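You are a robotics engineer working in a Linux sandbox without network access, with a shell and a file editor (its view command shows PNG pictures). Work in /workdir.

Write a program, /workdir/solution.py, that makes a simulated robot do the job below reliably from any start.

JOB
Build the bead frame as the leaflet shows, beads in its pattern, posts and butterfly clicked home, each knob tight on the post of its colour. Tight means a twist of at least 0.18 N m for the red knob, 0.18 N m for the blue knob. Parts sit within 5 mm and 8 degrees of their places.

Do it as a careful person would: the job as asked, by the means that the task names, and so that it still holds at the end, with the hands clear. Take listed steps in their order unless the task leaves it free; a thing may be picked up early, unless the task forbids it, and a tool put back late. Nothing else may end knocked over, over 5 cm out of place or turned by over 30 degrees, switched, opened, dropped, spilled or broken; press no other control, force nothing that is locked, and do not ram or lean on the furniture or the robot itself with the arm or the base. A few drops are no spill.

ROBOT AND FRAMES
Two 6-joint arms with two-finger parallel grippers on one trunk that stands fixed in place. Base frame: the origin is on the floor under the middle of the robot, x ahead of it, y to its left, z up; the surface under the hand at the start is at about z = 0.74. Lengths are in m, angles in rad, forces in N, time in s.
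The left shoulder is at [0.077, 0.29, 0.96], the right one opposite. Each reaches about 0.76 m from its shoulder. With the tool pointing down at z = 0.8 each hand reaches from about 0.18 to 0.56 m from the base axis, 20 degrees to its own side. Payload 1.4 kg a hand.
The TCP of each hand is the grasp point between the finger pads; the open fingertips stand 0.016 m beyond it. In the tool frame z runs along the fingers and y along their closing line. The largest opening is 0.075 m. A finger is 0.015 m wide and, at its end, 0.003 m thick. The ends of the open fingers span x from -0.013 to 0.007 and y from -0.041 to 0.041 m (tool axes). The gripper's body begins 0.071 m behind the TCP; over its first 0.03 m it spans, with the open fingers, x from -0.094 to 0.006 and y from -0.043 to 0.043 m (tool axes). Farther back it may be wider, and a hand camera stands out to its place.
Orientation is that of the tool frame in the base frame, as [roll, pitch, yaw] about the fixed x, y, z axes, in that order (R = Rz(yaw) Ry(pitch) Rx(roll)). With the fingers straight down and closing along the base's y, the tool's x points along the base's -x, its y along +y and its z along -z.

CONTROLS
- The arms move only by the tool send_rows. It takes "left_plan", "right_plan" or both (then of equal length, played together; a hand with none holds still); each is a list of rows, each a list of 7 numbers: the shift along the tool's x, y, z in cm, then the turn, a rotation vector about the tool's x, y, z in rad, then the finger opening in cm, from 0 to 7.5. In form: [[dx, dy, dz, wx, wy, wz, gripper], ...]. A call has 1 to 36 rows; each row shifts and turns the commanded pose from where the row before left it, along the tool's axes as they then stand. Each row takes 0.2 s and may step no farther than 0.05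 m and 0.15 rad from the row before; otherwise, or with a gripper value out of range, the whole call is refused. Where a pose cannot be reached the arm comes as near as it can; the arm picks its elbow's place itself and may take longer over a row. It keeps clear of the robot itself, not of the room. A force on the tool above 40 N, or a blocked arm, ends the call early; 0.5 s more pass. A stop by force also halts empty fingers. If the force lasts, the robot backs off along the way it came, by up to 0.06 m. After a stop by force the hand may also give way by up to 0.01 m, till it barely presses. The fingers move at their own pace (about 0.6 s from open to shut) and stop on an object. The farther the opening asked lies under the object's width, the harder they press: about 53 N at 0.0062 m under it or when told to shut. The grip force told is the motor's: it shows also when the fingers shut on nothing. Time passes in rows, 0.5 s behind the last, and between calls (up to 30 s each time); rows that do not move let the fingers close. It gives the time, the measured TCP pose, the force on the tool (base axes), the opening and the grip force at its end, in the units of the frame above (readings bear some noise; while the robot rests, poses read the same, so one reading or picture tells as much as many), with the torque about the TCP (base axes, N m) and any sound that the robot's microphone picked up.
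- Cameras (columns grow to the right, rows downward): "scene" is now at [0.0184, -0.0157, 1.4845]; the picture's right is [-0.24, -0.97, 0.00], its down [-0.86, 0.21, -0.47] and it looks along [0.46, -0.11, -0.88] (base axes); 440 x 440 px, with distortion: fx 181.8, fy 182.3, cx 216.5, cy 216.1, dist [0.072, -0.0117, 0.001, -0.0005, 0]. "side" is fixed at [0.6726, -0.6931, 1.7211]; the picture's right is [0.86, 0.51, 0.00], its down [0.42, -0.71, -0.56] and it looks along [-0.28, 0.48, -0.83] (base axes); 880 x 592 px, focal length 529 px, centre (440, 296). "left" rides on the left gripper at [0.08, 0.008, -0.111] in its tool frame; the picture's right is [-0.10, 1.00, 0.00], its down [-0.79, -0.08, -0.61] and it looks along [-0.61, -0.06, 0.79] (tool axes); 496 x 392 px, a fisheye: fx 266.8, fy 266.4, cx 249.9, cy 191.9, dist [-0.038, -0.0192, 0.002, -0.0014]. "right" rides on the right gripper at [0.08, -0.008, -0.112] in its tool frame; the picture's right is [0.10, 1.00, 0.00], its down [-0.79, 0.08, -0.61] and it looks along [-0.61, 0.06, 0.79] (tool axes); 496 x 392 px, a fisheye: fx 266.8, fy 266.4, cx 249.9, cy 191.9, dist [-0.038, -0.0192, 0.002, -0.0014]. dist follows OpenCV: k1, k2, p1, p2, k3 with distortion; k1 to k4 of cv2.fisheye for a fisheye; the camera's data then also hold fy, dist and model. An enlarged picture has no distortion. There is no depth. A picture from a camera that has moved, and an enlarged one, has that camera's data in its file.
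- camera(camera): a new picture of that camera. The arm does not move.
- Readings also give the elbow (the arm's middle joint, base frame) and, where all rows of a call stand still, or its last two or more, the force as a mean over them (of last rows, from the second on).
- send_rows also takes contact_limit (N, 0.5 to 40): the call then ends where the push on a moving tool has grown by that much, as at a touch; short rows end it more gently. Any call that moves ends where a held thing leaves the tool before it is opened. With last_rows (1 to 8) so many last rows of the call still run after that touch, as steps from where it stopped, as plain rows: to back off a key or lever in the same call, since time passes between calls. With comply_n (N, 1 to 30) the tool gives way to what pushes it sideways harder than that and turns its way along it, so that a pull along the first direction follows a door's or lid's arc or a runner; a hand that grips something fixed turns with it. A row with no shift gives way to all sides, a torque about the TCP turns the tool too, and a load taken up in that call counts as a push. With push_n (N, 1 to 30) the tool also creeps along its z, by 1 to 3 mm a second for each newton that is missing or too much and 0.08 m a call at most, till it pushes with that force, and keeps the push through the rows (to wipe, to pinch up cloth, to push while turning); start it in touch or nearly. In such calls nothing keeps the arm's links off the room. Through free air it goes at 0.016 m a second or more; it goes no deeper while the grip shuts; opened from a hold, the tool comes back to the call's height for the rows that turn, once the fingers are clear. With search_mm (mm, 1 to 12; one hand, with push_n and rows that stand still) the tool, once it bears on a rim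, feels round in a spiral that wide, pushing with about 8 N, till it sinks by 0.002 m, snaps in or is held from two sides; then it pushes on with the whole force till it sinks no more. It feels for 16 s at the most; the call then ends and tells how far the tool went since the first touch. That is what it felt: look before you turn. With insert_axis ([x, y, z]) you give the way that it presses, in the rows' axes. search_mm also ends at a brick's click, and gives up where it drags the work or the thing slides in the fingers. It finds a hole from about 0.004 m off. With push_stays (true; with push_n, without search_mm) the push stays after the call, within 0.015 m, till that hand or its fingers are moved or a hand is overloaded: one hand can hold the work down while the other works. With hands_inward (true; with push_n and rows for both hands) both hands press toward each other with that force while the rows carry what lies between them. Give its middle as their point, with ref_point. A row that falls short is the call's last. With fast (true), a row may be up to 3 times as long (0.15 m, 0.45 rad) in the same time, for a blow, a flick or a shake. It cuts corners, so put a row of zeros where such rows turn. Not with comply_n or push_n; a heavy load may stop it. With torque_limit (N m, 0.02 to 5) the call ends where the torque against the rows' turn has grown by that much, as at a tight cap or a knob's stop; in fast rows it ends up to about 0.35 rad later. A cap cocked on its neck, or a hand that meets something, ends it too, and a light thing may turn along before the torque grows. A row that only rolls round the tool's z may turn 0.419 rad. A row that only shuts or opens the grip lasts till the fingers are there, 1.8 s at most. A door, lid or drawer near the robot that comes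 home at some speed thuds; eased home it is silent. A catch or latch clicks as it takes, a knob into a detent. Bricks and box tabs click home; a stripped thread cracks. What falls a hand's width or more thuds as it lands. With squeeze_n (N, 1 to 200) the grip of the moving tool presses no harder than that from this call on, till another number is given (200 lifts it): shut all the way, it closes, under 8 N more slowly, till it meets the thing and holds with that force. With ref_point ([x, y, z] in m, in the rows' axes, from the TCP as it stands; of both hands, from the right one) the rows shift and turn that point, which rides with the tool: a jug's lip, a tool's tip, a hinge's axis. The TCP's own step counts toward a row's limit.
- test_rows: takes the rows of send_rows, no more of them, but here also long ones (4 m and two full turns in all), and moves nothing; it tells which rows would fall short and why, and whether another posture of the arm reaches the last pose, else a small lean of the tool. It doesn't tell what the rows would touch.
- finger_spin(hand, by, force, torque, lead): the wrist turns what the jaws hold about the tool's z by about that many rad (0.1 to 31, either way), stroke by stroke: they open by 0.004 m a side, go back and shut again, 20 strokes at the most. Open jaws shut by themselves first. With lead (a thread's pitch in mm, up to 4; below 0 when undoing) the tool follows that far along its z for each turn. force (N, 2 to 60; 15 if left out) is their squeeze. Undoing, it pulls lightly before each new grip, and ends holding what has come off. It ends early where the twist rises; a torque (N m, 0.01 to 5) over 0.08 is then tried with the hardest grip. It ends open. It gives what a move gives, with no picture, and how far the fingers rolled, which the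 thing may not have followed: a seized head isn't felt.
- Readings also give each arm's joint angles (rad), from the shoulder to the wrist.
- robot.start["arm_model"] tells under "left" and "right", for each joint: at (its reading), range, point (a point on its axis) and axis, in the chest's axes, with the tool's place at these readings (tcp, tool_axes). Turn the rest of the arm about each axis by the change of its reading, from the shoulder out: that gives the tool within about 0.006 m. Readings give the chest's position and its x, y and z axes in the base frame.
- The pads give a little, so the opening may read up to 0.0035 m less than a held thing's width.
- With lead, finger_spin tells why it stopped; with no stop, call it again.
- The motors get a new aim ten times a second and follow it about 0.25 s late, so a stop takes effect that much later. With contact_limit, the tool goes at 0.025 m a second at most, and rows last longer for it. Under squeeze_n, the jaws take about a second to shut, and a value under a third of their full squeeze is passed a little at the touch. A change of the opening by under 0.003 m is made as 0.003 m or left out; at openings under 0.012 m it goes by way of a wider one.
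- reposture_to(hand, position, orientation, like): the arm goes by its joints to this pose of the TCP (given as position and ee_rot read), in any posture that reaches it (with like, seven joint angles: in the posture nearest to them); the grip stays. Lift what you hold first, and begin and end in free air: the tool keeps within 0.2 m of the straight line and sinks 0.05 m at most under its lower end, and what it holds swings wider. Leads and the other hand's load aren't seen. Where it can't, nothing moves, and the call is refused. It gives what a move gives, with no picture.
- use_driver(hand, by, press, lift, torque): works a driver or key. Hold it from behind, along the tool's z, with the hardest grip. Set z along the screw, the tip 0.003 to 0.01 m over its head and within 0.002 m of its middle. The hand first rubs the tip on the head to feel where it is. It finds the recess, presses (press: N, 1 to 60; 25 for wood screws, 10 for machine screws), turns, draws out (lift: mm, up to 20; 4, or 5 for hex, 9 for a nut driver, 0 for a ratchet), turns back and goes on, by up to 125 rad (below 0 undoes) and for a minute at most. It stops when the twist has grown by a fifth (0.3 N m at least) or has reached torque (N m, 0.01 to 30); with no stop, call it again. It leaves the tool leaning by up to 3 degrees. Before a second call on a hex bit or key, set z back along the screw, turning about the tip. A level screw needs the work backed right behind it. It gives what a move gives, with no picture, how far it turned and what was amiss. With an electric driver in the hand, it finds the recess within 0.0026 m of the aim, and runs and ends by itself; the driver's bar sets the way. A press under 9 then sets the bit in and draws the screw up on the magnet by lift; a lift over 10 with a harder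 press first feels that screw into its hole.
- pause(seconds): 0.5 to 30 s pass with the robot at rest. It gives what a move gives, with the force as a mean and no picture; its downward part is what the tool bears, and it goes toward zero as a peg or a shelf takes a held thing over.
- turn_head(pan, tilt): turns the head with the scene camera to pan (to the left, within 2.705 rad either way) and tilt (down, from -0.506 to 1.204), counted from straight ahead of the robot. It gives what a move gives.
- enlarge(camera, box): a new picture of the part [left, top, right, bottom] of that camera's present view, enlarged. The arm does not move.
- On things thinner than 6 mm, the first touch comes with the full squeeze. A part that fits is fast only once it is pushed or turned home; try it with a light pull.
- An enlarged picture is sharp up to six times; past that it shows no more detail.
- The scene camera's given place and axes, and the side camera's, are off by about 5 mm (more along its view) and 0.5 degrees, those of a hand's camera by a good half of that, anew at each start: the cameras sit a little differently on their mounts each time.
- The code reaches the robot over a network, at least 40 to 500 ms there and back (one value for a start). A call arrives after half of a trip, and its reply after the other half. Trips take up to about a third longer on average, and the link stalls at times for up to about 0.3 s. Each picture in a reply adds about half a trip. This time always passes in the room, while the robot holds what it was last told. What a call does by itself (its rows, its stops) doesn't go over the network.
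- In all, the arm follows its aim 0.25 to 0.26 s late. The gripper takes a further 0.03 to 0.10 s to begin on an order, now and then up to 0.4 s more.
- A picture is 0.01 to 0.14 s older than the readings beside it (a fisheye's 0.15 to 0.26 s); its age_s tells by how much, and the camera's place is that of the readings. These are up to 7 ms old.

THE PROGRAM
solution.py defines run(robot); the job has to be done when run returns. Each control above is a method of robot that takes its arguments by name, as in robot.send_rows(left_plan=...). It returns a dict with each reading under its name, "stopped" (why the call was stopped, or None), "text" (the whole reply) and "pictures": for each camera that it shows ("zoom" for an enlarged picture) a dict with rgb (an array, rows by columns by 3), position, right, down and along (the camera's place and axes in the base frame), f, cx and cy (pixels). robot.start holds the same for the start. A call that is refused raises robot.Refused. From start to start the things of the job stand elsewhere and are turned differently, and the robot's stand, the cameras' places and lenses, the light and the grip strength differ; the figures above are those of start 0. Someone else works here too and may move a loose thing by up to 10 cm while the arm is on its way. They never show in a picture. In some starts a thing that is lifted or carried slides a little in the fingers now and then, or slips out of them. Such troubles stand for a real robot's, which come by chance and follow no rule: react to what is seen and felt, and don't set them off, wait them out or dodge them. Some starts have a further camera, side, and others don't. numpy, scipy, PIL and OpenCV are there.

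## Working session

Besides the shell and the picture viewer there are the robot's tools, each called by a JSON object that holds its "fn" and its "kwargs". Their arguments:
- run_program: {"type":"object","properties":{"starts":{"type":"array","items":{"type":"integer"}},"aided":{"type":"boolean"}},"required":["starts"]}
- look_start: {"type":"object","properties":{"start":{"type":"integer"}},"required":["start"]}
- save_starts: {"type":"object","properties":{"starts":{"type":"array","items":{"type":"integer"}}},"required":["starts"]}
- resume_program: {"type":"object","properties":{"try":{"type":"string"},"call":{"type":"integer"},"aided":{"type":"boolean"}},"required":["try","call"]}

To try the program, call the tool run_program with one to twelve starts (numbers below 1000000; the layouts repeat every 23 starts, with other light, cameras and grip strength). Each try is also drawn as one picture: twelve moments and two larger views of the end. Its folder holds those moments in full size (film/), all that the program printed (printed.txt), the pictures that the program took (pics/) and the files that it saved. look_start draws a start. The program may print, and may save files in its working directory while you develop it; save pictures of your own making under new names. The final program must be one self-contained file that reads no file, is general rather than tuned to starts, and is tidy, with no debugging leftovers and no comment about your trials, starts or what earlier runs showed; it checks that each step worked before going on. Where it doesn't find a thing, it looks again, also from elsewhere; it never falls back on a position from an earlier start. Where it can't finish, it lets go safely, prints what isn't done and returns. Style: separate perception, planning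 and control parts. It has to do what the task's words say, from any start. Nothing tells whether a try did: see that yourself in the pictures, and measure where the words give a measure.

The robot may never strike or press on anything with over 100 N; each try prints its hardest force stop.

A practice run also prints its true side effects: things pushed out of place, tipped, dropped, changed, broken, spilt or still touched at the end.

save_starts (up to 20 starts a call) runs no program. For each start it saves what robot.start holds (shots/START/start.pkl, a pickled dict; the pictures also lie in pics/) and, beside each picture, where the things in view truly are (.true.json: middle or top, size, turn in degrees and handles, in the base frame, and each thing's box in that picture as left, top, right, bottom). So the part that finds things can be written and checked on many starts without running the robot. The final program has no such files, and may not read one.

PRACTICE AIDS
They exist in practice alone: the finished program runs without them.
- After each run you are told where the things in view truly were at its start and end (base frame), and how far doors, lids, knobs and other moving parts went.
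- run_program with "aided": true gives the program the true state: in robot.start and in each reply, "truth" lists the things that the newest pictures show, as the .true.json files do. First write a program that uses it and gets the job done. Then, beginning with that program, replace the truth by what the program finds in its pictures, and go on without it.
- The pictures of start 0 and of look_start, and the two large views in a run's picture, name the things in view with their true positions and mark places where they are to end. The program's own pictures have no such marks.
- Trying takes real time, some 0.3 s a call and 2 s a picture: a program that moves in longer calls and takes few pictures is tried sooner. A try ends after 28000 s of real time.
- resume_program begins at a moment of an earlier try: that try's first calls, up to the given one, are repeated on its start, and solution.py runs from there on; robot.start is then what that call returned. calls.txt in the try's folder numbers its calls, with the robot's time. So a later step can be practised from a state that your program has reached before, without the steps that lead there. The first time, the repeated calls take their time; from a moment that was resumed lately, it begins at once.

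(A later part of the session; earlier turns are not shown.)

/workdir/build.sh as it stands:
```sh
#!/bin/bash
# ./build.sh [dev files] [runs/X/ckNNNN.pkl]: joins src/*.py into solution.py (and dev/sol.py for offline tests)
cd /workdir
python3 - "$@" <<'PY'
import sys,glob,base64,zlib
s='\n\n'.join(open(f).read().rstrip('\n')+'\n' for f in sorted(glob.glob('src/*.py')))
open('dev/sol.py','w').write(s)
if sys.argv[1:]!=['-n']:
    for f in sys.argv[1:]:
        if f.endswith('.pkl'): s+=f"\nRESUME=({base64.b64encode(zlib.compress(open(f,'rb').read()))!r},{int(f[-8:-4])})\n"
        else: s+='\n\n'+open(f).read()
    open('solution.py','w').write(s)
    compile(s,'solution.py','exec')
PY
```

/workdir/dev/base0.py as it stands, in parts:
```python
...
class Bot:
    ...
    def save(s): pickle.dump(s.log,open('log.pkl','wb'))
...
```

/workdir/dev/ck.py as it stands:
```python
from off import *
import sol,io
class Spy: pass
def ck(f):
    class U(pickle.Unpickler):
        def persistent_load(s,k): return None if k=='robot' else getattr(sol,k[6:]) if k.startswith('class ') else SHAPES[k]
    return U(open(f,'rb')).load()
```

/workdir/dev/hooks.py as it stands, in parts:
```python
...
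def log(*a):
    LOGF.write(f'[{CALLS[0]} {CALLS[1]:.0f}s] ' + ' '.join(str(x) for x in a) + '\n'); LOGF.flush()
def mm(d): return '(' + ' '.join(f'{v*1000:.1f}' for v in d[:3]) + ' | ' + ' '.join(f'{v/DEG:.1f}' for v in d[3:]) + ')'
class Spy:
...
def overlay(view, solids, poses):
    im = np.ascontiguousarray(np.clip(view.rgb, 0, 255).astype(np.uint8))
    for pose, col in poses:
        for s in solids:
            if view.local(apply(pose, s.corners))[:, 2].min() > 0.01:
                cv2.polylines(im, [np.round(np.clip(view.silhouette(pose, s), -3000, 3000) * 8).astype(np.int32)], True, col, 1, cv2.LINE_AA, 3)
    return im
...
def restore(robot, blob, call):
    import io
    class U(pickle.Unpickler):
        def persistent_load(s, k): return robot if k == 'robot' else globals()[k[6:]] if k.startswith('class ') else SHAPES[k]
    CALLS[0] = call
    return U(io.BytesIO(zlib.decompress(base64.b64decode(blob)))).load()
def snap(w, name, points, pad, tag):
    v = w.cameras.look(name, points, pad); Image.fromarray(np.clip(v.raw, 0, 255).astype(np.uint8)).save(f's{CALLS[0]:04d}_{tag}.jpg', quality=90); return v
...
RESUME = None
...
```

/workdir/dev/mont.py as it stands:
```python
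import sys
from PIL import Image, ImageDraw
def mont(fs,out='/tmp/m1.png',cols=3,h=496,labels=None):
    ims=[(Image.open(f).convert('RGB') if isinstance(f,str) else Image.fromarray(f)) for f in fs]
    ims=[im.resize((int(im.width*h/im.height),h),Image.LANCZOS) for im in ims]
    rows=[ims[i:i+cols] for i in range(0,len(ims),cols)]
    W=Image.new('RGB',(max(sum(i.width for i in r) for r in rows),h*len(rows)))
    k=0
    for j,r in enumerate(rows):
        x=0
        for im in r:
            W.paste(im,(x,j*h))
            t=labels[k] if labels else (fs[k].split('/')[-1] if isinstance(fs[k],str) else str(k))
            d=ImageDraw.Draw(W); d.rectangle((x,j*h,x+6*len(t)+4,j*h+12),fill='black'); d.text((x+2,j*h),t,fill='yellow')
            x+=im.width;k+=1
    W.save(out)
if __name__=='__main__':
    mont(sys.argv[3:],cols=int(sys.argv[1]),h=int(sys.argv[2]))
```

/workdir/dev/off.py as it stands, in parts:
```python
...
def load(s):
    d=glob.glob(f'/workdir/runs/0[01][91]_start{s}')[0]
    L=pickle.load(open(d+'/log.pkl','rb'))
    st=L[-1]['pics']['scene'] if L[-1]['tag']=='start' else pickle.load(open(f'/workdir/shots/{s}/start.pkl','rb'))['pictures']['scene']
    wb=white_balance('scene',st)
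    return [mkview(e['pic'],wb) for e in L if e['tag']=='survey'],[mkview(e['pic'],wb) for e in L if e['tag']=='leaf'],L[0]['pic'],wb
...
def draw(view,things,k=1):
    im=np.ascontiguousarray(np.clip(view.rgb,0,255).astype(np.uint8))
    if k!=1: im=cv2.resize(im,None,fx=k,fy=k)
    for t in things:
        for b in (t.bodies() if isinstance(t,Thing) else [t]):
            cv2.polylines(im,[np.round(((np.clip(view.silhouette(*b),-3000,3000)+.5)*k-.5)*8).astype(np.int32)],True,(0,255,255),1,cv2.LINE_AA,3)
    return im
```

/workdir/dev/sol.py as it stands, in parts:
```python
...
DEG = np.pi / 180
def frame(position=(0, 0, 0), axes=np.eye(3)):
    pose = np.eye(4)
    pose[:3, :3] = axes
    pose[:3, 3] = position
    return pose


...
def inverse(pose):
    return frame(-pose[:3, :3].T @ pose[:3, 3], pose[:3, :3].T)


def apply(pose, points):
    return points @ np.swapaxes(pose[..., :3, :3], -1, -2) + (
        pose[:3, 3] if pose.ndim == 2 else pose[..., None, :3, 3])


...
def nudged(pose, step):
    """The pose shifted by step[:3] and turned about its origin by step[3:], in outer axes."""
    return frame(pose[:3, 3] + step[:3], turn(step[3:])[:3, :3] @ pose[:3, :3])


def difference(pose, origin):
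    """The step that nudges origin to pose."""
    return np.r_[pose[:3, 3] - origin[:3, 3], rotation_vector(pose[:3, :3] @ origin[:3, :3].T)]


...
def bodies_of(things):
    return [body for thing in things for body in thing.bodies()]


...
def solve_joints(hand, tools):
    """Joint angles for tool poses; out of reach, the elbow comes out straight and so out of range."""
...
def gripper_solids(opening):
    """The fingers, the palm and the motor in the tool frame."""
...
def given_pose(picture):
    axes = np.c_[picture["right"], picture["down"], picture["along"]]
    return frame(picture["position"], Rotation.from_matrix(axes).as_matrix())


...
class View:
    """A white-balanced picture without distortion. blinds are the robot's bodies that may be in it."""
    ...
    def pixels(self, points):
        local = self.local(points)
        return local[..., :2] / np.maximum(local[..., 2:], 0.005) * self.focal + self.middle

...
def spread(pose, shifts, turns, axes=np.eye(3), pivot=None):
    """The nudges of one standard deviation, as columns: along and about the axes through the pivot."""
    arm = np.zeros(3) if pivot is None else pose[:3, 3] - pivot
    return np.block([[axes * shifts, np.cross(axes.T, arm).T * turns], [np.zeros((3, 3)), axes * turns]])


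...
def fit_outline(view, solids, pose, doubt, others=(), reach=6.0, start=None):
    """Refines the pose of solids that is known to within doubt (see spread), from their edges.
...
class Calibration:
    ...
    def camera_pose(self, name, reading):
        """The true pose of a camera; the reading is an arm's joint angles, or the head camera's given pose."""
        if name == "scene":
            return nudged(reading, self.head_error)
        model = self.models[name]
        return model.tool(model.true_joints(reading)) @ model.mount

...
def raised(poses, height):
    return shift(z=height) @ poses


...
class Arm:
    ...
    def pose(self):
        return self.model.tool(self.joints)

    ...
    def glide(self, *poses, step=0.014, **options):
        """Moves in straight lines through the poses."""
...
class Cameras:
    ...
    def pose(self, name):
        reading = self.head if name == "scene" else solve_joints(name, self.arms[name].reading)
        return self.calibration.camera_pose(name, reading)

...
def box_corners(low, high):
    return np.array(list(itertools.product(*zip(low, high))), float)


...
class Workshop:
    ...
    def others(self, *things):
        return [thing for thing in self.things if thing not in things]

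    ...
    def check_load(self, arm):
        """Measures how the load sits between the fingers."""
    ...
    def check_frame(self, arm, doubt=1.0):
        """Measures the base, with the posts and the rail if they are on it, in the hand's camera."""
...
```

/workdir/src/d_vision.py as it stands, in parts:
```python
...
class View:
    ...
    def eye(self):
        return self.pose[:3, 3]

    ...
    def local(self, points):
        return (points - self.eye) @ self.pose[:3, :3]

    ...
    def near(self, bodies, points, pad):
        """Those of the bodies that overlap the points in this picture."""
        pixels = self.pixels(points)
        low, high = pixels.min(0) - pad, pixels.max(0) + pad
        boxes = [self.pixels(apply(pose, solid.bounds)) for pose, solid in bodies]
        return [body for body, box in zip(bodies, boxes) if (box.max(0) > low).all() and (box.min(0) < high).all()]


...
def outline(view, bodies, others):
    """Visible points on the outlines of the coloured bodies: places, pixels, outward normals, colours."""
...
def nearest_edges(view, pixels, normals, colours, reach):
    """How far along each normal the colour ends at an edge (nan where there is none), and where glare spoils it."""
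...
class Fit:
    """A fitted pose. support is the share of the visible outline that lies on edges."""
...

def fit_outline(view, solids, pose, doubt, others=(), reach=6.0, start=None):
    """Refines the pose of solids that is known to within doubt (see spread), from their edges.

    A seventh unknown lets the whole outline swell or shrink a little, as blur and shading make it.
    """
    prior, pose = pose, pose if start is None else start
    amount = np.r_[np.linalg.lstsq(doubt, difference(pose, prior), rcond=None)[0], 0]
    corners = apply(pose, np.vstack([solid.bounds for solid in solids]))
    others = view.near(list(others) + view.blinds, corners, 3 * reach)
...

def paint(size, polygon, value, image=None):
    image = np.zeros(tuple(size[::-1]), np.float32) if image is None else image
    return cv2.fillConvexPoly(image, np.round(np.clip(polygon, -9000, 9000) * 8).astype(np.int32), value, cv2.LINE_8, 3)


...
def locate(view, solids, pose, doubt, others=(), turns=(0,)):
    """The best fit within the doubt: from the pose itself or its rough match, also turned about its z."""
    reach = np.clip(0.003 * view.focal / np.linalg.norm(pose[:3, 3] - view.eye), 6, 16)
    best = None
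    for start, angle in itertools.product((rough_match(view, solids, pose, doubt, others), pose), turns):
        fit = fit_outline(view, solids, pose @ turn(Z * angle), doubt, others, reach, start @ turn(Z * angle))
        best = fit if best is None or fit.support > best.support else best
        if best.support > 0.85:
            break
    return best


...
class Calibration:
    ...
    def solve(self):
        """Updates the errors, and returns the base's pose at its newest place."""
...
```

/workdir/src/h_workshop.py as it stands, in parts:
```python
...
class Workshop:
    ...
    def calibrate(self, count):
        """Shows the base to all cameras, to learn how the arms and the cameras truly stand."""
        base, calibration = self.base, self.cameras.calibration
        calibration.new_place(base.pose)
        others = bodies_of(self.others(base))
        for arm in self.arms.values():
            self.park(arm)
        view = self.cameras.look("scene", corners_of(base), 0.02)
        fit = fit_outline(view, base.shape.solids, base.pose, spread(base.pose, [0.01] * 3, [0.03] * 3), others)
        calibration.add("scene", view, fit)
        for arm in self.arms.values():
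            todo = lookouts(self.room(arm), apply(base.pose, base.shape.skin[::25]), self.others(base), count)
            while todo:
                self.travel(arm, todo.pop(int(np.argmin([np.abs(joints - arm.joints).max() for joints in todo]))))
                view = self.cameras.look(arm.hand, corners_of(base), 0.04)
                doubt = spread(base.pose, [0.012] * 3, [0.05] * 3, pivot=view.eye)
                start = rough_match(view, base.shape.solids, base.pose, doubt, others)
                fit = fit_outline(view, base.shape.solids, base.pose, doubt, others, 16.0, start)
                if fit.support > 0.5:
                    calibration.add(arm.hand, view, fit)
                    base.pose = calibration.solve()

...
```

View /tmp/m1.png

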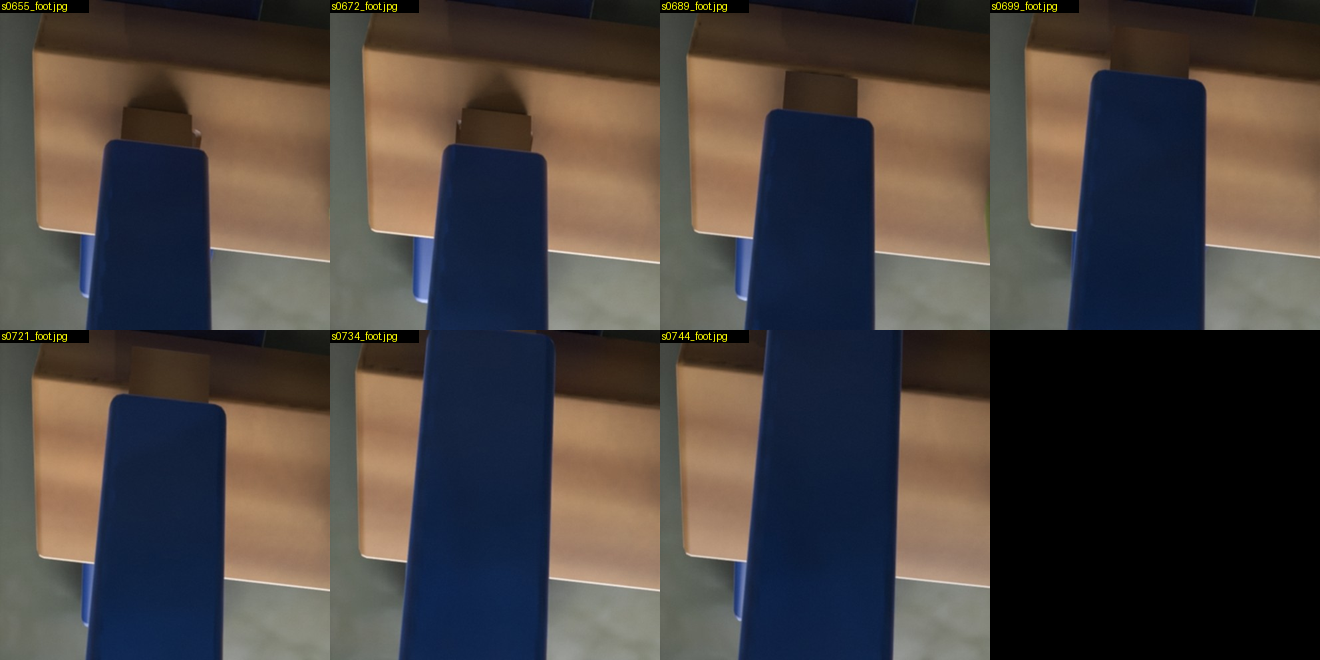

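```bash
cd /workdir && cat > dev/exp3.py <<'E'
def run(robot):
    try:
        w = restore(Spy(robot), *RESUME)
        step = w.steps[13]; seat = w.seat
        arm = next(a for a in w.arms.values() if a.load)
        def state(tag):
            log(tag, mm(difference(arm.pose @ arm.load.pose, w.base.pose @ seat)))
        def pics(tag):
            t = arm.load.thing
            v = snap(w, arm.hand, apply(w.base.pose @ seat, box_corners((-.03,-.03,0.02),(.03,.03,.06))), 0.0, 'foot')
            im = overlay(v, t.shape.solids, [(t.pose, (0,255,255))])
            for r, z in ((.01025, 0.044), (.00925, .043)):
                cv2.polylines(im, [np.round(v.pixels(apply(w.base.pose, np.array([(.135+a*r, b*r, z) for a,b in ((1,1),(1,-1),(-1,-1),(-1,1))])))*8).astype(np.int32)], True, (255,255,0), 1, cv2.LINE_AA, 3)
            Image.fromarray(im).save(f'o{CALLS[0]:04d}.jpg', quality=92)
        state('hover'); pics('a'); w.check_load(arm); state('checked'); w.check_frame(arm, .4); state('frame')
        for i in range(9):
            r = arm.glide(raised(arm.command @ inverse(arm.reading) @ arm.pose, 0) if False else raised(w.base.pose @ seat, .030 - .002*(i+1)) @ inverse(arm.load.pose))
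            state(f'step {i} F {r["right_ft_force"]}')
            if i in (3, 8): pics('b')
        w.check_load(arm); state('checked'); w.check_frame(arm, .4); state('frame')
    except Exception:
        log(traceback.format_exc()); print(traceback.format_exc()[-600:])
E
./build.sh dev/hooks.py dev/exp3.py runs/021_start0/ck0648.pkl
```

```text
(no output)
```

{"fn": "resume_program", "kwargs": {"try": "021_start0", "call": 648}}

```text
start 0: the program ran to its end; ended at 892 s after 16 calls; force stops 0; side effects: bf post blue is still touched; picture: runs/022_start0/film.png
truly, at the start (base frame, m): frame base middle [0.468, -0.183, 0.762], turned -91.0 degrees; wooden rod middle [0.537, 0.181, 0.827], turned 177.0 degrees; wooden rod middle [0.534, 0.116, 0.827], turned 177.0 degrees; wooden rod middle [0.531, 0.051, 0.827], turned 177.0 degrees; ball bead middle [0.288, -0.102, 0.757], turned -140.0 degrees; ball bead middle [0.399, 0.05, 0.757], turned -10.0 degrees; ball bead middle [0.624, 0.166, 0.757], turned -168.0 degrees; cube bead middle [0.289, 0.246, 0.757], turned -87.0 degrees; cube bead middle [0.319, 0.364, 0.757], turned 53.0 degrees; cube bead middle [0.502, 0.268, 0.757], turned -24.0 degrees; drum bead middle [0.478, 0.343, 0.757], turned -124.0 degrees; drum bead middle [0.228, 0.032, 0.757], turned 132.0 degrees; drum bead middle [0.369, 0.294, 0.757], turned 169.0 degrees; top rail middle [0.247, -0.426, 0.754], turned -82.0 degrees; red post middle [0.524, -0.452, 0.843], turned -101.0 degrees; red knob middle [0.352, -0.306, 0.75], turned 63.0 degrees
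truly, at the end (base frame, m): frame base middle [0.283, 0.004, 0.762], turned -90.0 degrees; wooden rod middle [0.282, 0.068, 0.842], turned 55.0 degrees; wooden rod middle [0.283, 0.003, 0.842], turned -155.0 degrees; wooden rod middle [0.283, -0.062, 0.842], turned 48.0 degrees; ball bead middle [0.282, 0.003, 0.836], turned 174.0 degrees; ball bead middle [0.283, -0.063, 0.871], turned 125.0 degrees; ball bead middle [0.282, 0.068, 0.801], turned 120.0 degrees; cube bead middle [0.282, 0.068, 0.871], turned -90.0 degrees; cube bead middle [0.282, -0.062, 0.836], turned 0.0 degrees; cube bead middle [0.282, 0.004, 0.801], turned 180.0 degrees; drum bead middle [0.282, 0.004, 0.871], turned 57.0 degrees; drum bead middle [0.283, -0.061, 0.801], turned -49.0 degrees; drum bead middle [0.282, 0.067, 0.836], turned 170.0 degrees; top rail middle [0.247, -0.426, 0.754], turned -82.0 degrees; red post middle [0.283, 0.139, 0.858], turned 0.0 degrees; red knob middle [0.352, -0.306, 0.75], turned 63.0 degrees
```

```bash
cd /workdir && grep -v '^ \|Trace' runs/022_start0/log.txt | cut -c1-130;  python3 dev/mont.py 3 440 runs/022_start0/o0* runs/022_start0/f*post* runs/022_start0/f0651*
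```

```text
[648 0s] hover (1.0 0.2 29.9 | 0.0 -0.2 -0.1)
[650 0s]   fit blue post (0.9 -0.1 0.1 | -0.1 -0.1 -0.0) sup 0.81 n 57.0
[650 0s] checked (1.9 0.2 30.1 | 0.1 -0.3 -0.1)
[651 0s]   fit base (0.1 -0.0 0.2 | -0.0 0.0 0.0) sup 0.96 n 92.0
[651 0s] frame (1.8 0.3 29.8 | 0.1 -0.3 -0.1)
[652 883s] step 0 F [1.8, -0.9, 0.0] (-0.5 -0.3 28.4 | -0.1 -0.0 0.1)
[653 884s] step 1 F [0.4, 0.1, 0.7] (0.4 0.1 27.3 | 0.0 -0.1 0.0)
[654 885s] step 2 F [1.6, -0.8, 0.7] (0.1 0.4 25.6 | 0.0 -0.2 0.0)
[655 886s] step 3 F [0.0, -1.1, 0.4] (0.4 -0.3 23.9 | 0.0 -0.2 -0.1)
[657 887s] step 4 F [-0.5, -0.4, 1.1] (0.9 0.1 21.8 | 0.0 -0.2 -0.1)
[658 888s] step 5 F [1.5, -0.7, 1.3] (0.6 -0.2 19.7 | 0.0 -0.2 -0.1)
[659 889s] step 6 F [0.5, 0.0, 1.5] (0.2 0.3 17.7 | 0.0 -0.2 0.0)
[660 890s] step 7 F [-0.5, -1.4, 0.9] (0.6 0.8 15.8 | 0.0 -0.2 0.0)
[661 891s] step 8 F [3.0, 2.5, 7.4] (0.9 0.3 14.3 | 0.0 -0.2 -0.1)
[663 891s]   fit blue post (-0.0 -0.1 0.0 | -0.0 0.1 -0.0) sup 0.87 n 52.0
[663 891s] checked (0.8 0.2 14.3 | 0.0 -0.1 -0.1)
[664 891s]   fit base (0.0 -0.7 -0.2 | 0.0 0.0 -0.1) sup 0.97 n 94.0
[664 891s] frame (1.1 0.9 14.6 | -0.0 -0.1 0.0)
```

View /tmp/m1.png

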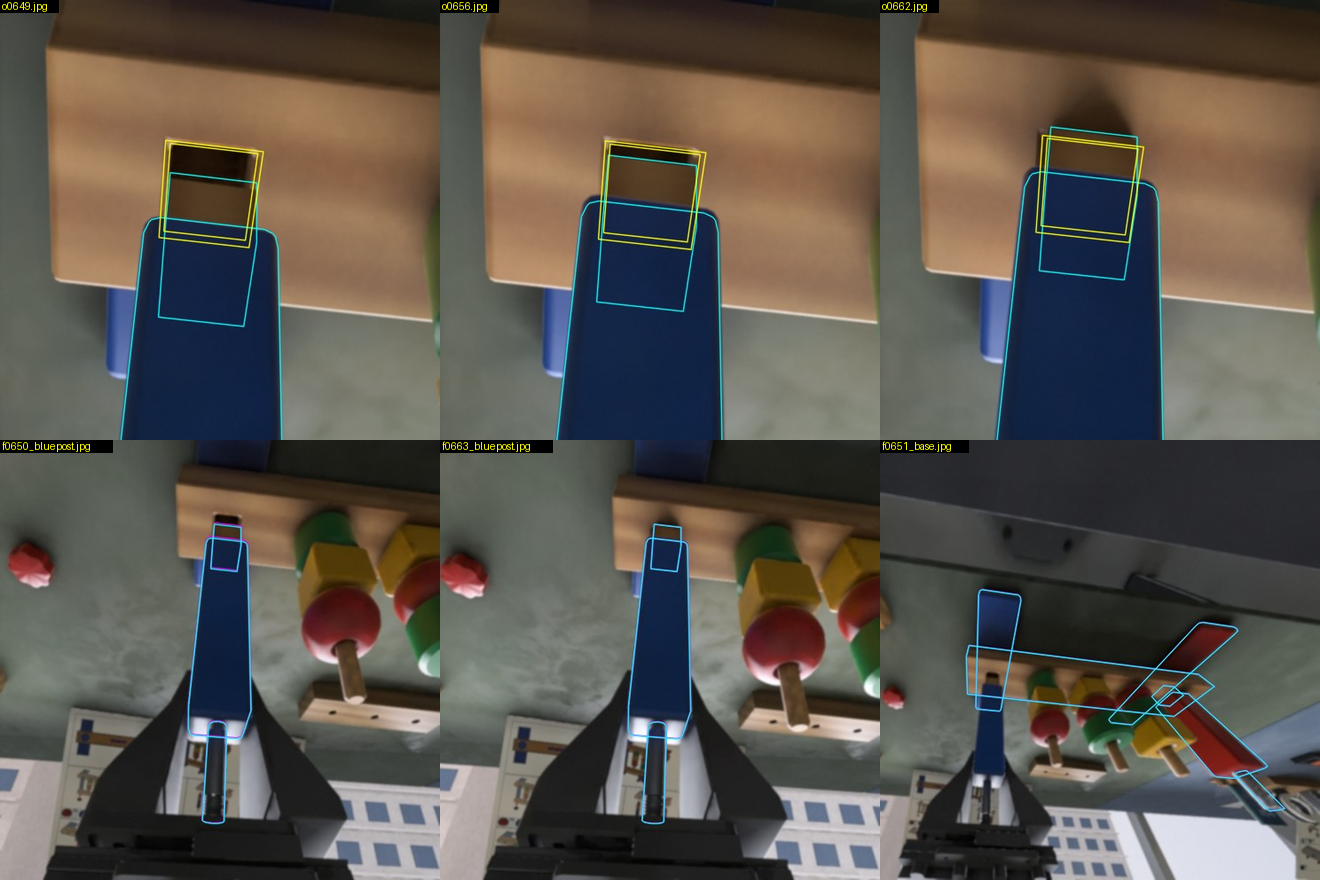

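```bash
cd /workdir && cat > dev/exp3.py <<'E'
def side_snap(w, points, tag, pad=0.0):
    if not hasattr(side_snap, 'p'): side_snap.p = w.robot.camera(camera='side')['pictures']['side']
    p = side_snap.p; v = View(p['rgb'], p['f'], (p['cx'], p['cy']), given_pose(p)); px = v.pixels(points)
    c = (px.min(0)+px.max(0))/2; h = max(np.ptp(px, axis=0).max()/2, 40)
    z = w.robot.enlarge(camera='side', box=[int(x) for x in (*c-h, *c+h)])['pictures']['zoom']
    Image.fromarray(z['rgb']).save(f's{CALLS[0]:04d}_{tag}.jpg', quality=92)
def run(robot):
    try:
        w = restore(Spy(robot), *RESUME)
        step = w.steps[13]; seat = w.seat
        arm = next(a for a in w.arms.values() if a.load)
        log('base', w.base.pose[:3].round(4).tolist())
        t = arm.load.thing
        foot = lambda: apply(t.pose, box_corners((-.02,-.02,-.01),(.02,.02,.04)))
        side_snap(w, foot(), 'side'); snap(w, 'scene', foot(), 0, 'scene')
        arm.glide(frame((.07,0,.0)) @ raised(arm.pose, .01))
        side_snap(w, foot(), 'side'); snap(w, 'scene', foot(), 0, 'scene'); 
        v = snap(w, arm.hand, foot(), 0, 'hand')
        Image.fromarray(overlay(v, t.shape.solids, [(t.pose, (0,255,255))])).save(f'o{CALLS[0]:04d}.jpg', quality=92)
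    except Exception:
        log(traceback.format_exc()); print(traceback.format_exc()[-600:])
E
./build.sh dev/hooks.py dev/exp3.py runs/021_start0/ck0648.pkl
```

```text
(no output)
```

{"fn": "resume_program", "kwargs": {"try": "021_start0", "call": 648}}

```text
start 0: the program ran to its end; ended at 885 s after 7 calls; force stops 0; side effects: bf post blue is still touched; picture: runs/023_start0/film.png
truly, at the start (base frame, m): frame base middle [0.468, -0.183, 0.762], turned -91.0 degrees; wooden rod middle [0.537, 0.181, 0.827], turned 177.0 degrees; wooden rod middle [0.534, 0.116, 0.827], turned 177.0 degrees; wooden rod middle [0.531, 0.051, 0.827], turned 177.0 degrees; ball bead middle [0.288, -0.102, 0.757], turned -140.0 degrees; ball bead middle [0.399, 0.05, 0.757], turned -10.0 degrees; ball bead middle [0.624, 0.166, 0.757], turned -168.0 degrees; cube bead middle [0.289, 0.246, 0.757], turned -87.0 degrees; cube bead middle [0.319, 0.364, 0.757], turned 53.0 degrees; cube bead middle [0.502, 0.268, 0.757], turned -24.0 degrees; drum bead middle [0.478, 0.343, 0.757], turned -124.0 degrees; drum bead middle [0.228, 0.032, 0.757], turned 132.0 degrees; drum bead middle [0.369, 0.294, 0.757], turned 169.0 degrees; top rail middle [0.247, -0.426, 0.754], turned -82.0 degrees; red post middle [0.524, -0.452, 0.843], turned -101.0 degrees; red knob middle [0.352, -0.306, 0.75], turned 63.0 degrees
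truly, at the end (base frame, m): frame base middle [0.283, 0.004, 0.762], turned -90.0 degrees; wooden rod middle [0.282, 0.068, 0.842], turned 55.0 degrees; wooden rod middle [0.283, 0.003, 0.842], turned -155.0 degrees; wooden rod middle [0.283, -0.062, 0.842], turned 48.0 degrees; ball bead middle [0.282, 0.003, 0.836], turned 174.0 degrees; ball bead middle [0.283, -0.063, 0.871], turned 125.0 degrees; ball bead middle [0.282, 0.068, 0.801], turned 120.0 degrees; cube bead middle [0.282, 0.068, 0.871], turned -90.0 degrees; cube bead middle [0.282, -0.062, 0.836], turned 0.0 degrees; cube bead middle [0.282, 0.004, 0.801], turned 180.0 degrees; drum bead middle [0.282, 0.004, 0.871], turned 57.0 degrees; drum bead middle [0.283, -0.061, 0.801], turned -49.0 degrees; drum bead middle [0.282, 0.067, 0.836], turned 170.0 degrees; top rail middle [0.247, -0.426, 0.754], turned -82.0 degrees; red post middle [0.283, 0.139, 0.858], turned 0.0 degrees; red knob middle [0.352, -0.306, 0.75], turned 63.0 degrees
```

```bash
cd /workdir && grep -v '^ \|Trace' runs/023_start0/log.txt | cut -c1-230;  python3 dev/mont.py 3 440 runs/023_start0/s0* runs/023_start0/o0*
```

```text
[648 0s] base [[-0.005, 1.0, -0.004, 0.2815], [-1.0, -0.005, 0.0037, 0.004], [0.0037, 0.004, 1.0, 0.7436]]
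```

View /tmp/m1.png

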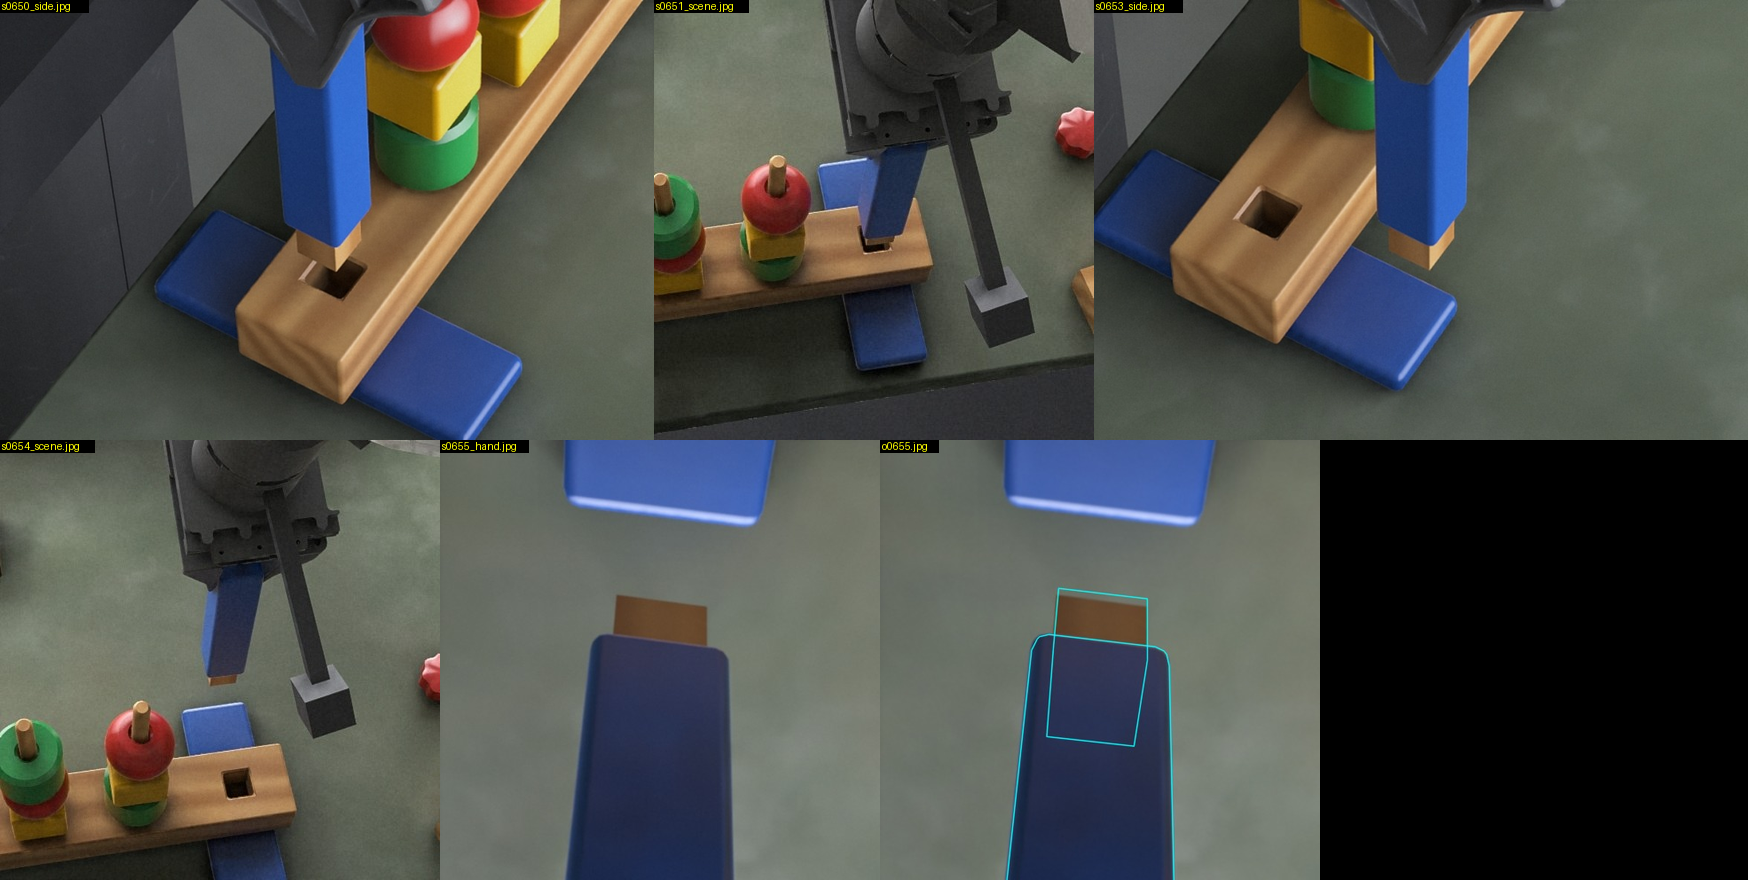

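```bash
cd /workdir/dev && ls ../runs/022_start0/pics | head -20 | tr '\n' ' '; cat ../runs/022_start0/pics/$(ls ../runs/022_start0/pics | grep json | grep zoom | head -1); sed -n 1,12p ../runs/022_start0/trace.txt | cut -c1-100 | head -2
```

```text
702_zoom.json 702_zoom.png 703_zoom.json 703_zoom.png 704_zoom.json 704_zoom.png 705_zoom.json 705_zoom.png 710_zoom.json 710_zoom.png 716_zoom.json 716_zoom.png 717_zoom.json 717_zoom.png 718_zoom.json 718_zoom.png {"position": [0.169, -0.1411, 1.0117], "right": [-0.0923, 0.9957, -0.0122], "down": [0.5523, 0.0614, 0.8313], "along": [0.8285, 0.0701, -0.5556], "f": 174.1, "cx": 122.5, "cy": 373.1, "age_s": 0.183}[652] right at [ 0.2782 -0.1319  0.9297] read-cmd (-0.6 0.2 0.0 | 0.3 0.3 0.0) trim (0.1 -0.3 0.4 | 
[653] right at [ 0.2789 -0.1317  0.9286] read-cmd (0.1 0.4 0.9 | 0.4 0.2 -0.1) trim (0.1 -0.3 0.4 | 
```

```bash
cd /workdir/dev && export OMP_NUM_THREADS=1 && cat >> ck.py <<'E'
from PIL import Image
def pic(w,f,hand):
    p=json.load(open(f+'.json'));rgb=np.array(Image.open(f+'.png').convert('RGB'))
    rd=given_pose(p);bl=[]
    if hand!='scene':
        a=w.arms[hand];a.reading=rd@inverse(a.model.given_mount);rd=solve_joints(hand,a.reading);bl=[(a.pose,s) for s in gripper_solids(a.width)]
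        if a.load: a.load.thing.pose=a.pose@a.load.pose
    return View(rgb*w.cameras.gains[hand],p['f'],(p['cx']-.5,p['cy']-.5),w.cameras.calibration.camera_pose(hand,rd),bl)
def mm(d): return '(' + ' '.join(f'{v*1000:.1f}' for v in d[:3]) + ' | ' + ' '.join(f'{v/DEG:.1f}' for v in d[3:]) + ')'
E
cat > t11.py <<'E'
from ck import *
w=ck('../runs/021_start0/ck0648.pkl');a=w.arms['right']
ims=[]
for n in (703,705):
    v=pic(w,f'../runs/022_start0/pics/{n}_zoom','right');print(v.focal,v.middle,v.eye)
    if n==705:
        oth=bodies_of(w.others(w.base))
        for k in (1,5):
            f=fit_outline(v,w.base.shape.solids,w.base.pose,k*spread(w.base.pose,(.004,)*3,(.01,)*3),oth,6);print(mm(difference(f.pose,w.base.pose)),f.support,f.seen, np.sqrt(np.diag(np.linalg.inv(f.information)))*1000)
    ims.append(draw(v,[w.base],2 if n==703 else 4))
ims[1]=ims[1][550:1350,330:1700]
Image.fromarray(ims[0]).save('/tmp/a.png');Image.fromarray(ims[1]).save('/tmp/b.png')
W=max(i.shape[1] for i in ims)
Image.fromarray(np.vstack([np.pad(i,((0,0),(0,W-i.shape[1]),(0,0))) for i in (ims[0][:700],ims[1])])).save('/tmp/m1.png')
E
python3 t11.py
```

```text
1118.8 [210.1 880.6] [ 0.1638 -0.137   1.0097]
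174.1 [122.  372.6] [ 0.1639 -0.137   1.0098]
(0.1 -0.0 0.4 | -0.0 0.1 0.0) 0.967032967032967 91.0 [ 0.6934  0.3849  1.8846 12.3315 19.1469  4.5282]
(-0.2 -0.0 0.2 | 0.1 0.8 0.1) 0.967032967032967 91.0 [ 0.7294  0.3738  1.9111 12.0212 29.5828  4.375 ]
```

View /tmp/m1.png

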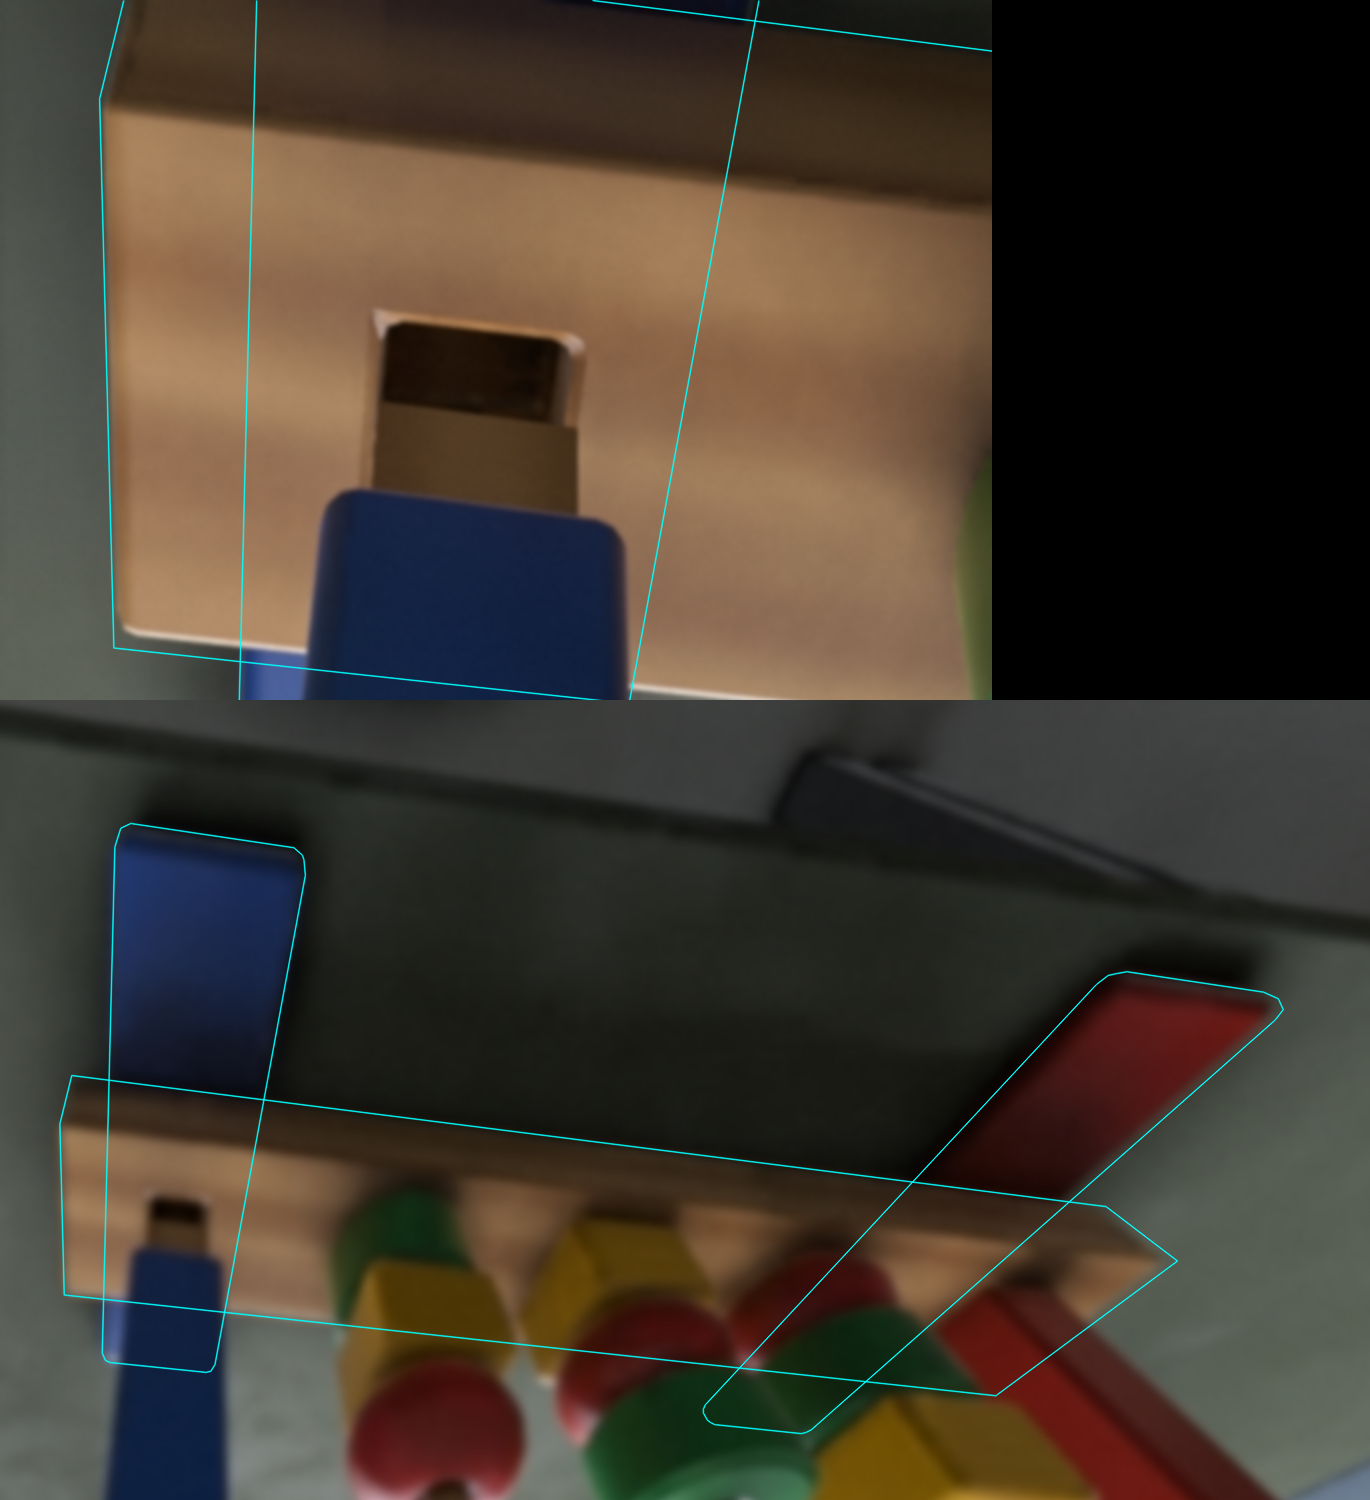

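```bash
cd /workdir
python3 - <<'E'
p='src/d_vision.py';s=open(p).read()
def rep(a,b,n=1):
    global s
    assert s.count(a)>=1,a
    if n: assert s.count(a)==n,(a,s.count(a))
    s=s.replace(a,b)
a=s.index('def fit_outline(');b=s.index('def paint(')
s=s[:a]+'''def fit_outline(views, solids, pose, doubt, others=(), reach=6.0, start=None):
    """Refines the pose of solids that is known to within doubt (see spread), from their edges in the views.

    One more unknown for each view lets the whole outline swell or shrink a little, as blur and shading make it.
    """
    prior, pose = pose, pose if start is None else start
    amount = np.r_[np.linalg.lstsq(doubt, difference(pose, prior), rcond=None)[0], np.zeros(len(views))]
    corners = apply(pose, np.vstack([solid.bounds for solid in solids]))
    blockers = [view.near(list(others) + view.blinds, corners, 3 * reach) for view in views]
    for reach in [reach * 0.6 ** i for i in range(12) if reach * 0.6 ** i > 1.6] + [1.5, 1.2]:
        rows, seen = [np.zeros((0, len(amount) + 3))], 0
        for k, view in enumerate(views):
            points, pixels, normals, colours = outline(view, [(pose, solid) for solid in solids], blockers[k])
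            if len(points) >= 6:
                scale = view.focal / view.local(points)[:, 2].mean()
                swell = np.hypot(0.25, 0.00012 * scale) * np.eye(len(views))[k]
                offsets, glare = nearest_edges(view, pixels + normals * (swell @ amount[6:]), normals, colours, reach)
                slopes = np.einsum("ni,nij->nj", normals, view.slopes(points, pose[:3, 3]))
                found, seen = ~np.isnan(offsets), seen + len(points) - 0.8 * glare.sum()
                constant = np.r_[swell, scale, min(1, 20 / max(found.sum(), 1))]
                rows.append(np.c_[slopes, np.tile(constant, (len(points), 1)), offsets][found])
        rows = np.vstack(rows)
        if len(rows) < 6:
            return Fit(pose, 0.0, seen, np.zeros((6, 6)))
        slopes, (scales, shares, offsets) = rows[:, :-3], rows[:, -3:].T
        effects, step = np.c_[slopes[:, :6] @ doubt, slopes[:, 6:]], np.zeros(len(amount))
        trust = shares / ((0.25 * reach) ** 2 + (0.0001 * scales) ** 2)
        for i in range(6):
            errors = offsets - effects @ step
            weights = trust / (1 + (errors / (reach * max(0.5, 2 - i / 2) + 0.0001 * scales)) ** 2) ** 2
            normal = effects.T @ (effects * weights[:, None]) + np.eye(len(amount))
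            step = np.linalg.solve(normal, effects.T @ (weights * offsets) - amount)
        amount = amount + step
        pose = nudged(prior, doubt @ amount[:6])
    whole = slopes.T @ (slopes * weights[:, None])
    information = whole[:6, :6] - whole[:6, 6:] @ np.linalg.solve(whole[6:, 6:] + np.eye(len(views)), whole[6:, :6])
    support = (np.abs(errors) < 1.0 + 0.0004 * scales).sum() / seen - 0.1 * max(0, np.abs(amount[6:]).max() - 3)
    return Fit(pose, support, seen, information)


'''+s[b:]
rep("fit = fit_outline(view, solids, pose @","fit = fit_outline([view], solids, pose @")
open(p,'w').write(s)
for p in ('src/e_survey.py','src/h_workshop.py'):
    s=open(p).read();s=s.replace("fit_outline(view,","fit_outline([view],");open(p,'w').write(s)
E
cat dev/shp.py; ls runs/*/views.pkl; ls runs/019_start3/f*rail* runs/019_start0/f*base* | head -20 | tr '\n' ' '; python3 dev/mont.py 3 496 runs/019_start3/f*rail*
```

```text
from off import *
def views_of(tag,run='013_start0'):
    out=[]
    for v in pickle.load(open(f'../runs/{run}/views.pkl','rb')):
        if v['tag']==tag:
            w=View(v['rgb'],v['focal'],v['middle'],v['pose']);w.thing=v['thing'];w.blinds=v.get('blinds',[]);out.append(w)
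    return out
def sdist(poly,pts):
    e=np.roll(poly,-1,0)-poly;n=np.c_[e[:,1],-e[:,0]];L=np.linalg.norm(n,axis=1);k=L>1e-6;n=n[k]/L[k,None]
    return ((pts[:,None]-poly[k])*n).sum(-1).max(1)
def sil(v,pose,s):
    p=v.pixels(apply(pose,s.corners));return p[cv2.convexHull(p.astype(np.float32),returnPoints=False)[:,0]]
def fit_shape(views,make,p0,sig,psig=(1.5,1.5,1.5,.4,.4,.4),reaches=(12,8,6,4,3,2,2),shared=True):
    p0=np.array(p0,float);sig=np.array(sig,float);n=len(p0);x=np.zeros(n+6*len(views)+3)
    ps=np.array(psig)*np.repeat((.001,DEG),3)
    def un(x):
        c=x[-3:]*(.005,.005,.3)
        return p0+sig*x[:n],[nudged(nudged(v.thing,np.r_[c[:2],0,0,0,c[2]]),x[n+6*i:n+6*i+6]*ps) for i,v in enumerate(views)]
    for reach in reaches:
        p,poses=un(x);S=make(p);obs=[]
        for i,v in enumerate(views):
            for j,s in enumerate(S):
                if not s.colour: continue
                pts,px,nm,col=outline(v,[(poses[i],s)],[(poses[i],o) for o in S if o is not s]+v.blinds)
                if not len(pts): continue
                o=nearest_edges(v,px,nm,col,reach)[0];k=~np.isnan(o)
                if k.any(): obs.append((i,j,px[k]+nm[k]*o[k,None]))
        def res(x):
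            p,poses=un(x);S=make(p)
            return np.concatenate([sdist(sil(views[i],poses[i],S[j]),q) for i,j,q in obs]+[x*2])
        r=least_squares(res,x,loss='soft_l1',f_scale=reach/3,max_nfev=8,diff_step=None);x=r.x
    p,poses=un(x);print('p',p.round(2),'rms',np.sqrt(np.median(r.fun[:-len(x)]**2)).round(2),len(r.fun))
    for i in range(len(views)): print('  ',(x[n+6*i:n+6*i+6]*psig).round(1),(poses[i][:3,3]*1000).round(1))
    return [draw(v,[(ps_,s) for s in make(p)]) for v,ps_ in zip(views,poses)]
def oval(cx,cz,a,b,ang,side,t,n=24):
    u=np.arange(n)*2*np.pi/n;c,s=np.cos(ang*DEG),np.sin(ang*DEG)
    x=cx+a*np.cos(u)*c-b*np.sin(u)*s;z=cz+a*np.cos(u)*s+b*np.sin(u)*c
    return Solid([(side*xx/1000,y*t/2000,PEG+zz/1000) for xx,zz in zip(x,z) for y in(-1,1)],'purple')
def fly(p): return [oval(*p[k:k+5],side,p[10]) for k in(0,5) for side in(-1,1)]+[block(Z*(PEG+.019),(.010,.015,.038),None,.003)]
def knob(p):
    R,a,h,lo=p/1000;S=[turned([(R-2*a+.0003,lo),(R-2*a+.0003,h)],'red')]
    for k in range(4):
        u=np.linspace(-13,13,9)*DEG;r=R-a+a*np.cos(8*u);u=u+k*np.pi/4
        S.append(Solid([(s*rr*np.cos(uu),s*rr*np.sin(uu),z) for rr,uu in zip(r,u) for s in(-1,1) for z in(lo,h)],'red'))
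    return S
if __name__=='__main__':
    ims=[]
    V=views_of('butterfly');P=flat(0.4960+.0045,-0.599,0)
    m=np.mean([v.thing[:3,3] for v in V],0);yaw=np.mean([heading(v.thing) for v in V])
    for v in V: v.thing=flat(m[0],m[1],yaw,TABLE+STAND_TOP-PEG)
    ims+=fit_shape(V,fly,[19,35,15,12,45,15,14,12,10,-45,14],[3,3,3,3,20]*2+[1],reaches=(25,18,12,8,6,4,3,2,2))
    V=views_of('red knob');m=np.mean([v.thing[:3,3] for v in V],0)
    for v in V: v.thing=flat(m[0],m[1],63*DEG)
    ims+=fit_shape(V,knob,[17.5,1.1,19,0],[.2,.4,2,1.],reaches=(25,18,12,8,6,4,3,2,2))
    mont(ims,cols=3,h=480)
runs/013_start0/views.pkl
runs/019_start0/f0108_base.jpg runs/019_start0/f0119_base.jpg runs/019_start0/f0126_base.jpg runs/019_start0/f0163_base.jpg runs/019_start0/f0169_base.jpg runs/019_start0/f0173_base.jpg runs/019_start0/f0180_base.jpg runs/019_start0/f0195_base.jpg runs/019_start0/f0202_base.jpg runs/019_start0/f0207_base.jpg runs/019_start0/f0212_base.jpg runs/019_start0/f0218_base.jpg runs/019_start0/f0235_base.jpg runs/019_start0/f0242_base.jpg runs/019_start0/f0248_base.jpg runs/019_start0/f0255_base.jpg runs/019_start0/f0271_base.jpg runs/019_start0/f0277_base.jpg runs/019_start0/f0282_base.jpg runs/019_start0/f0299_base.jpg 
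```

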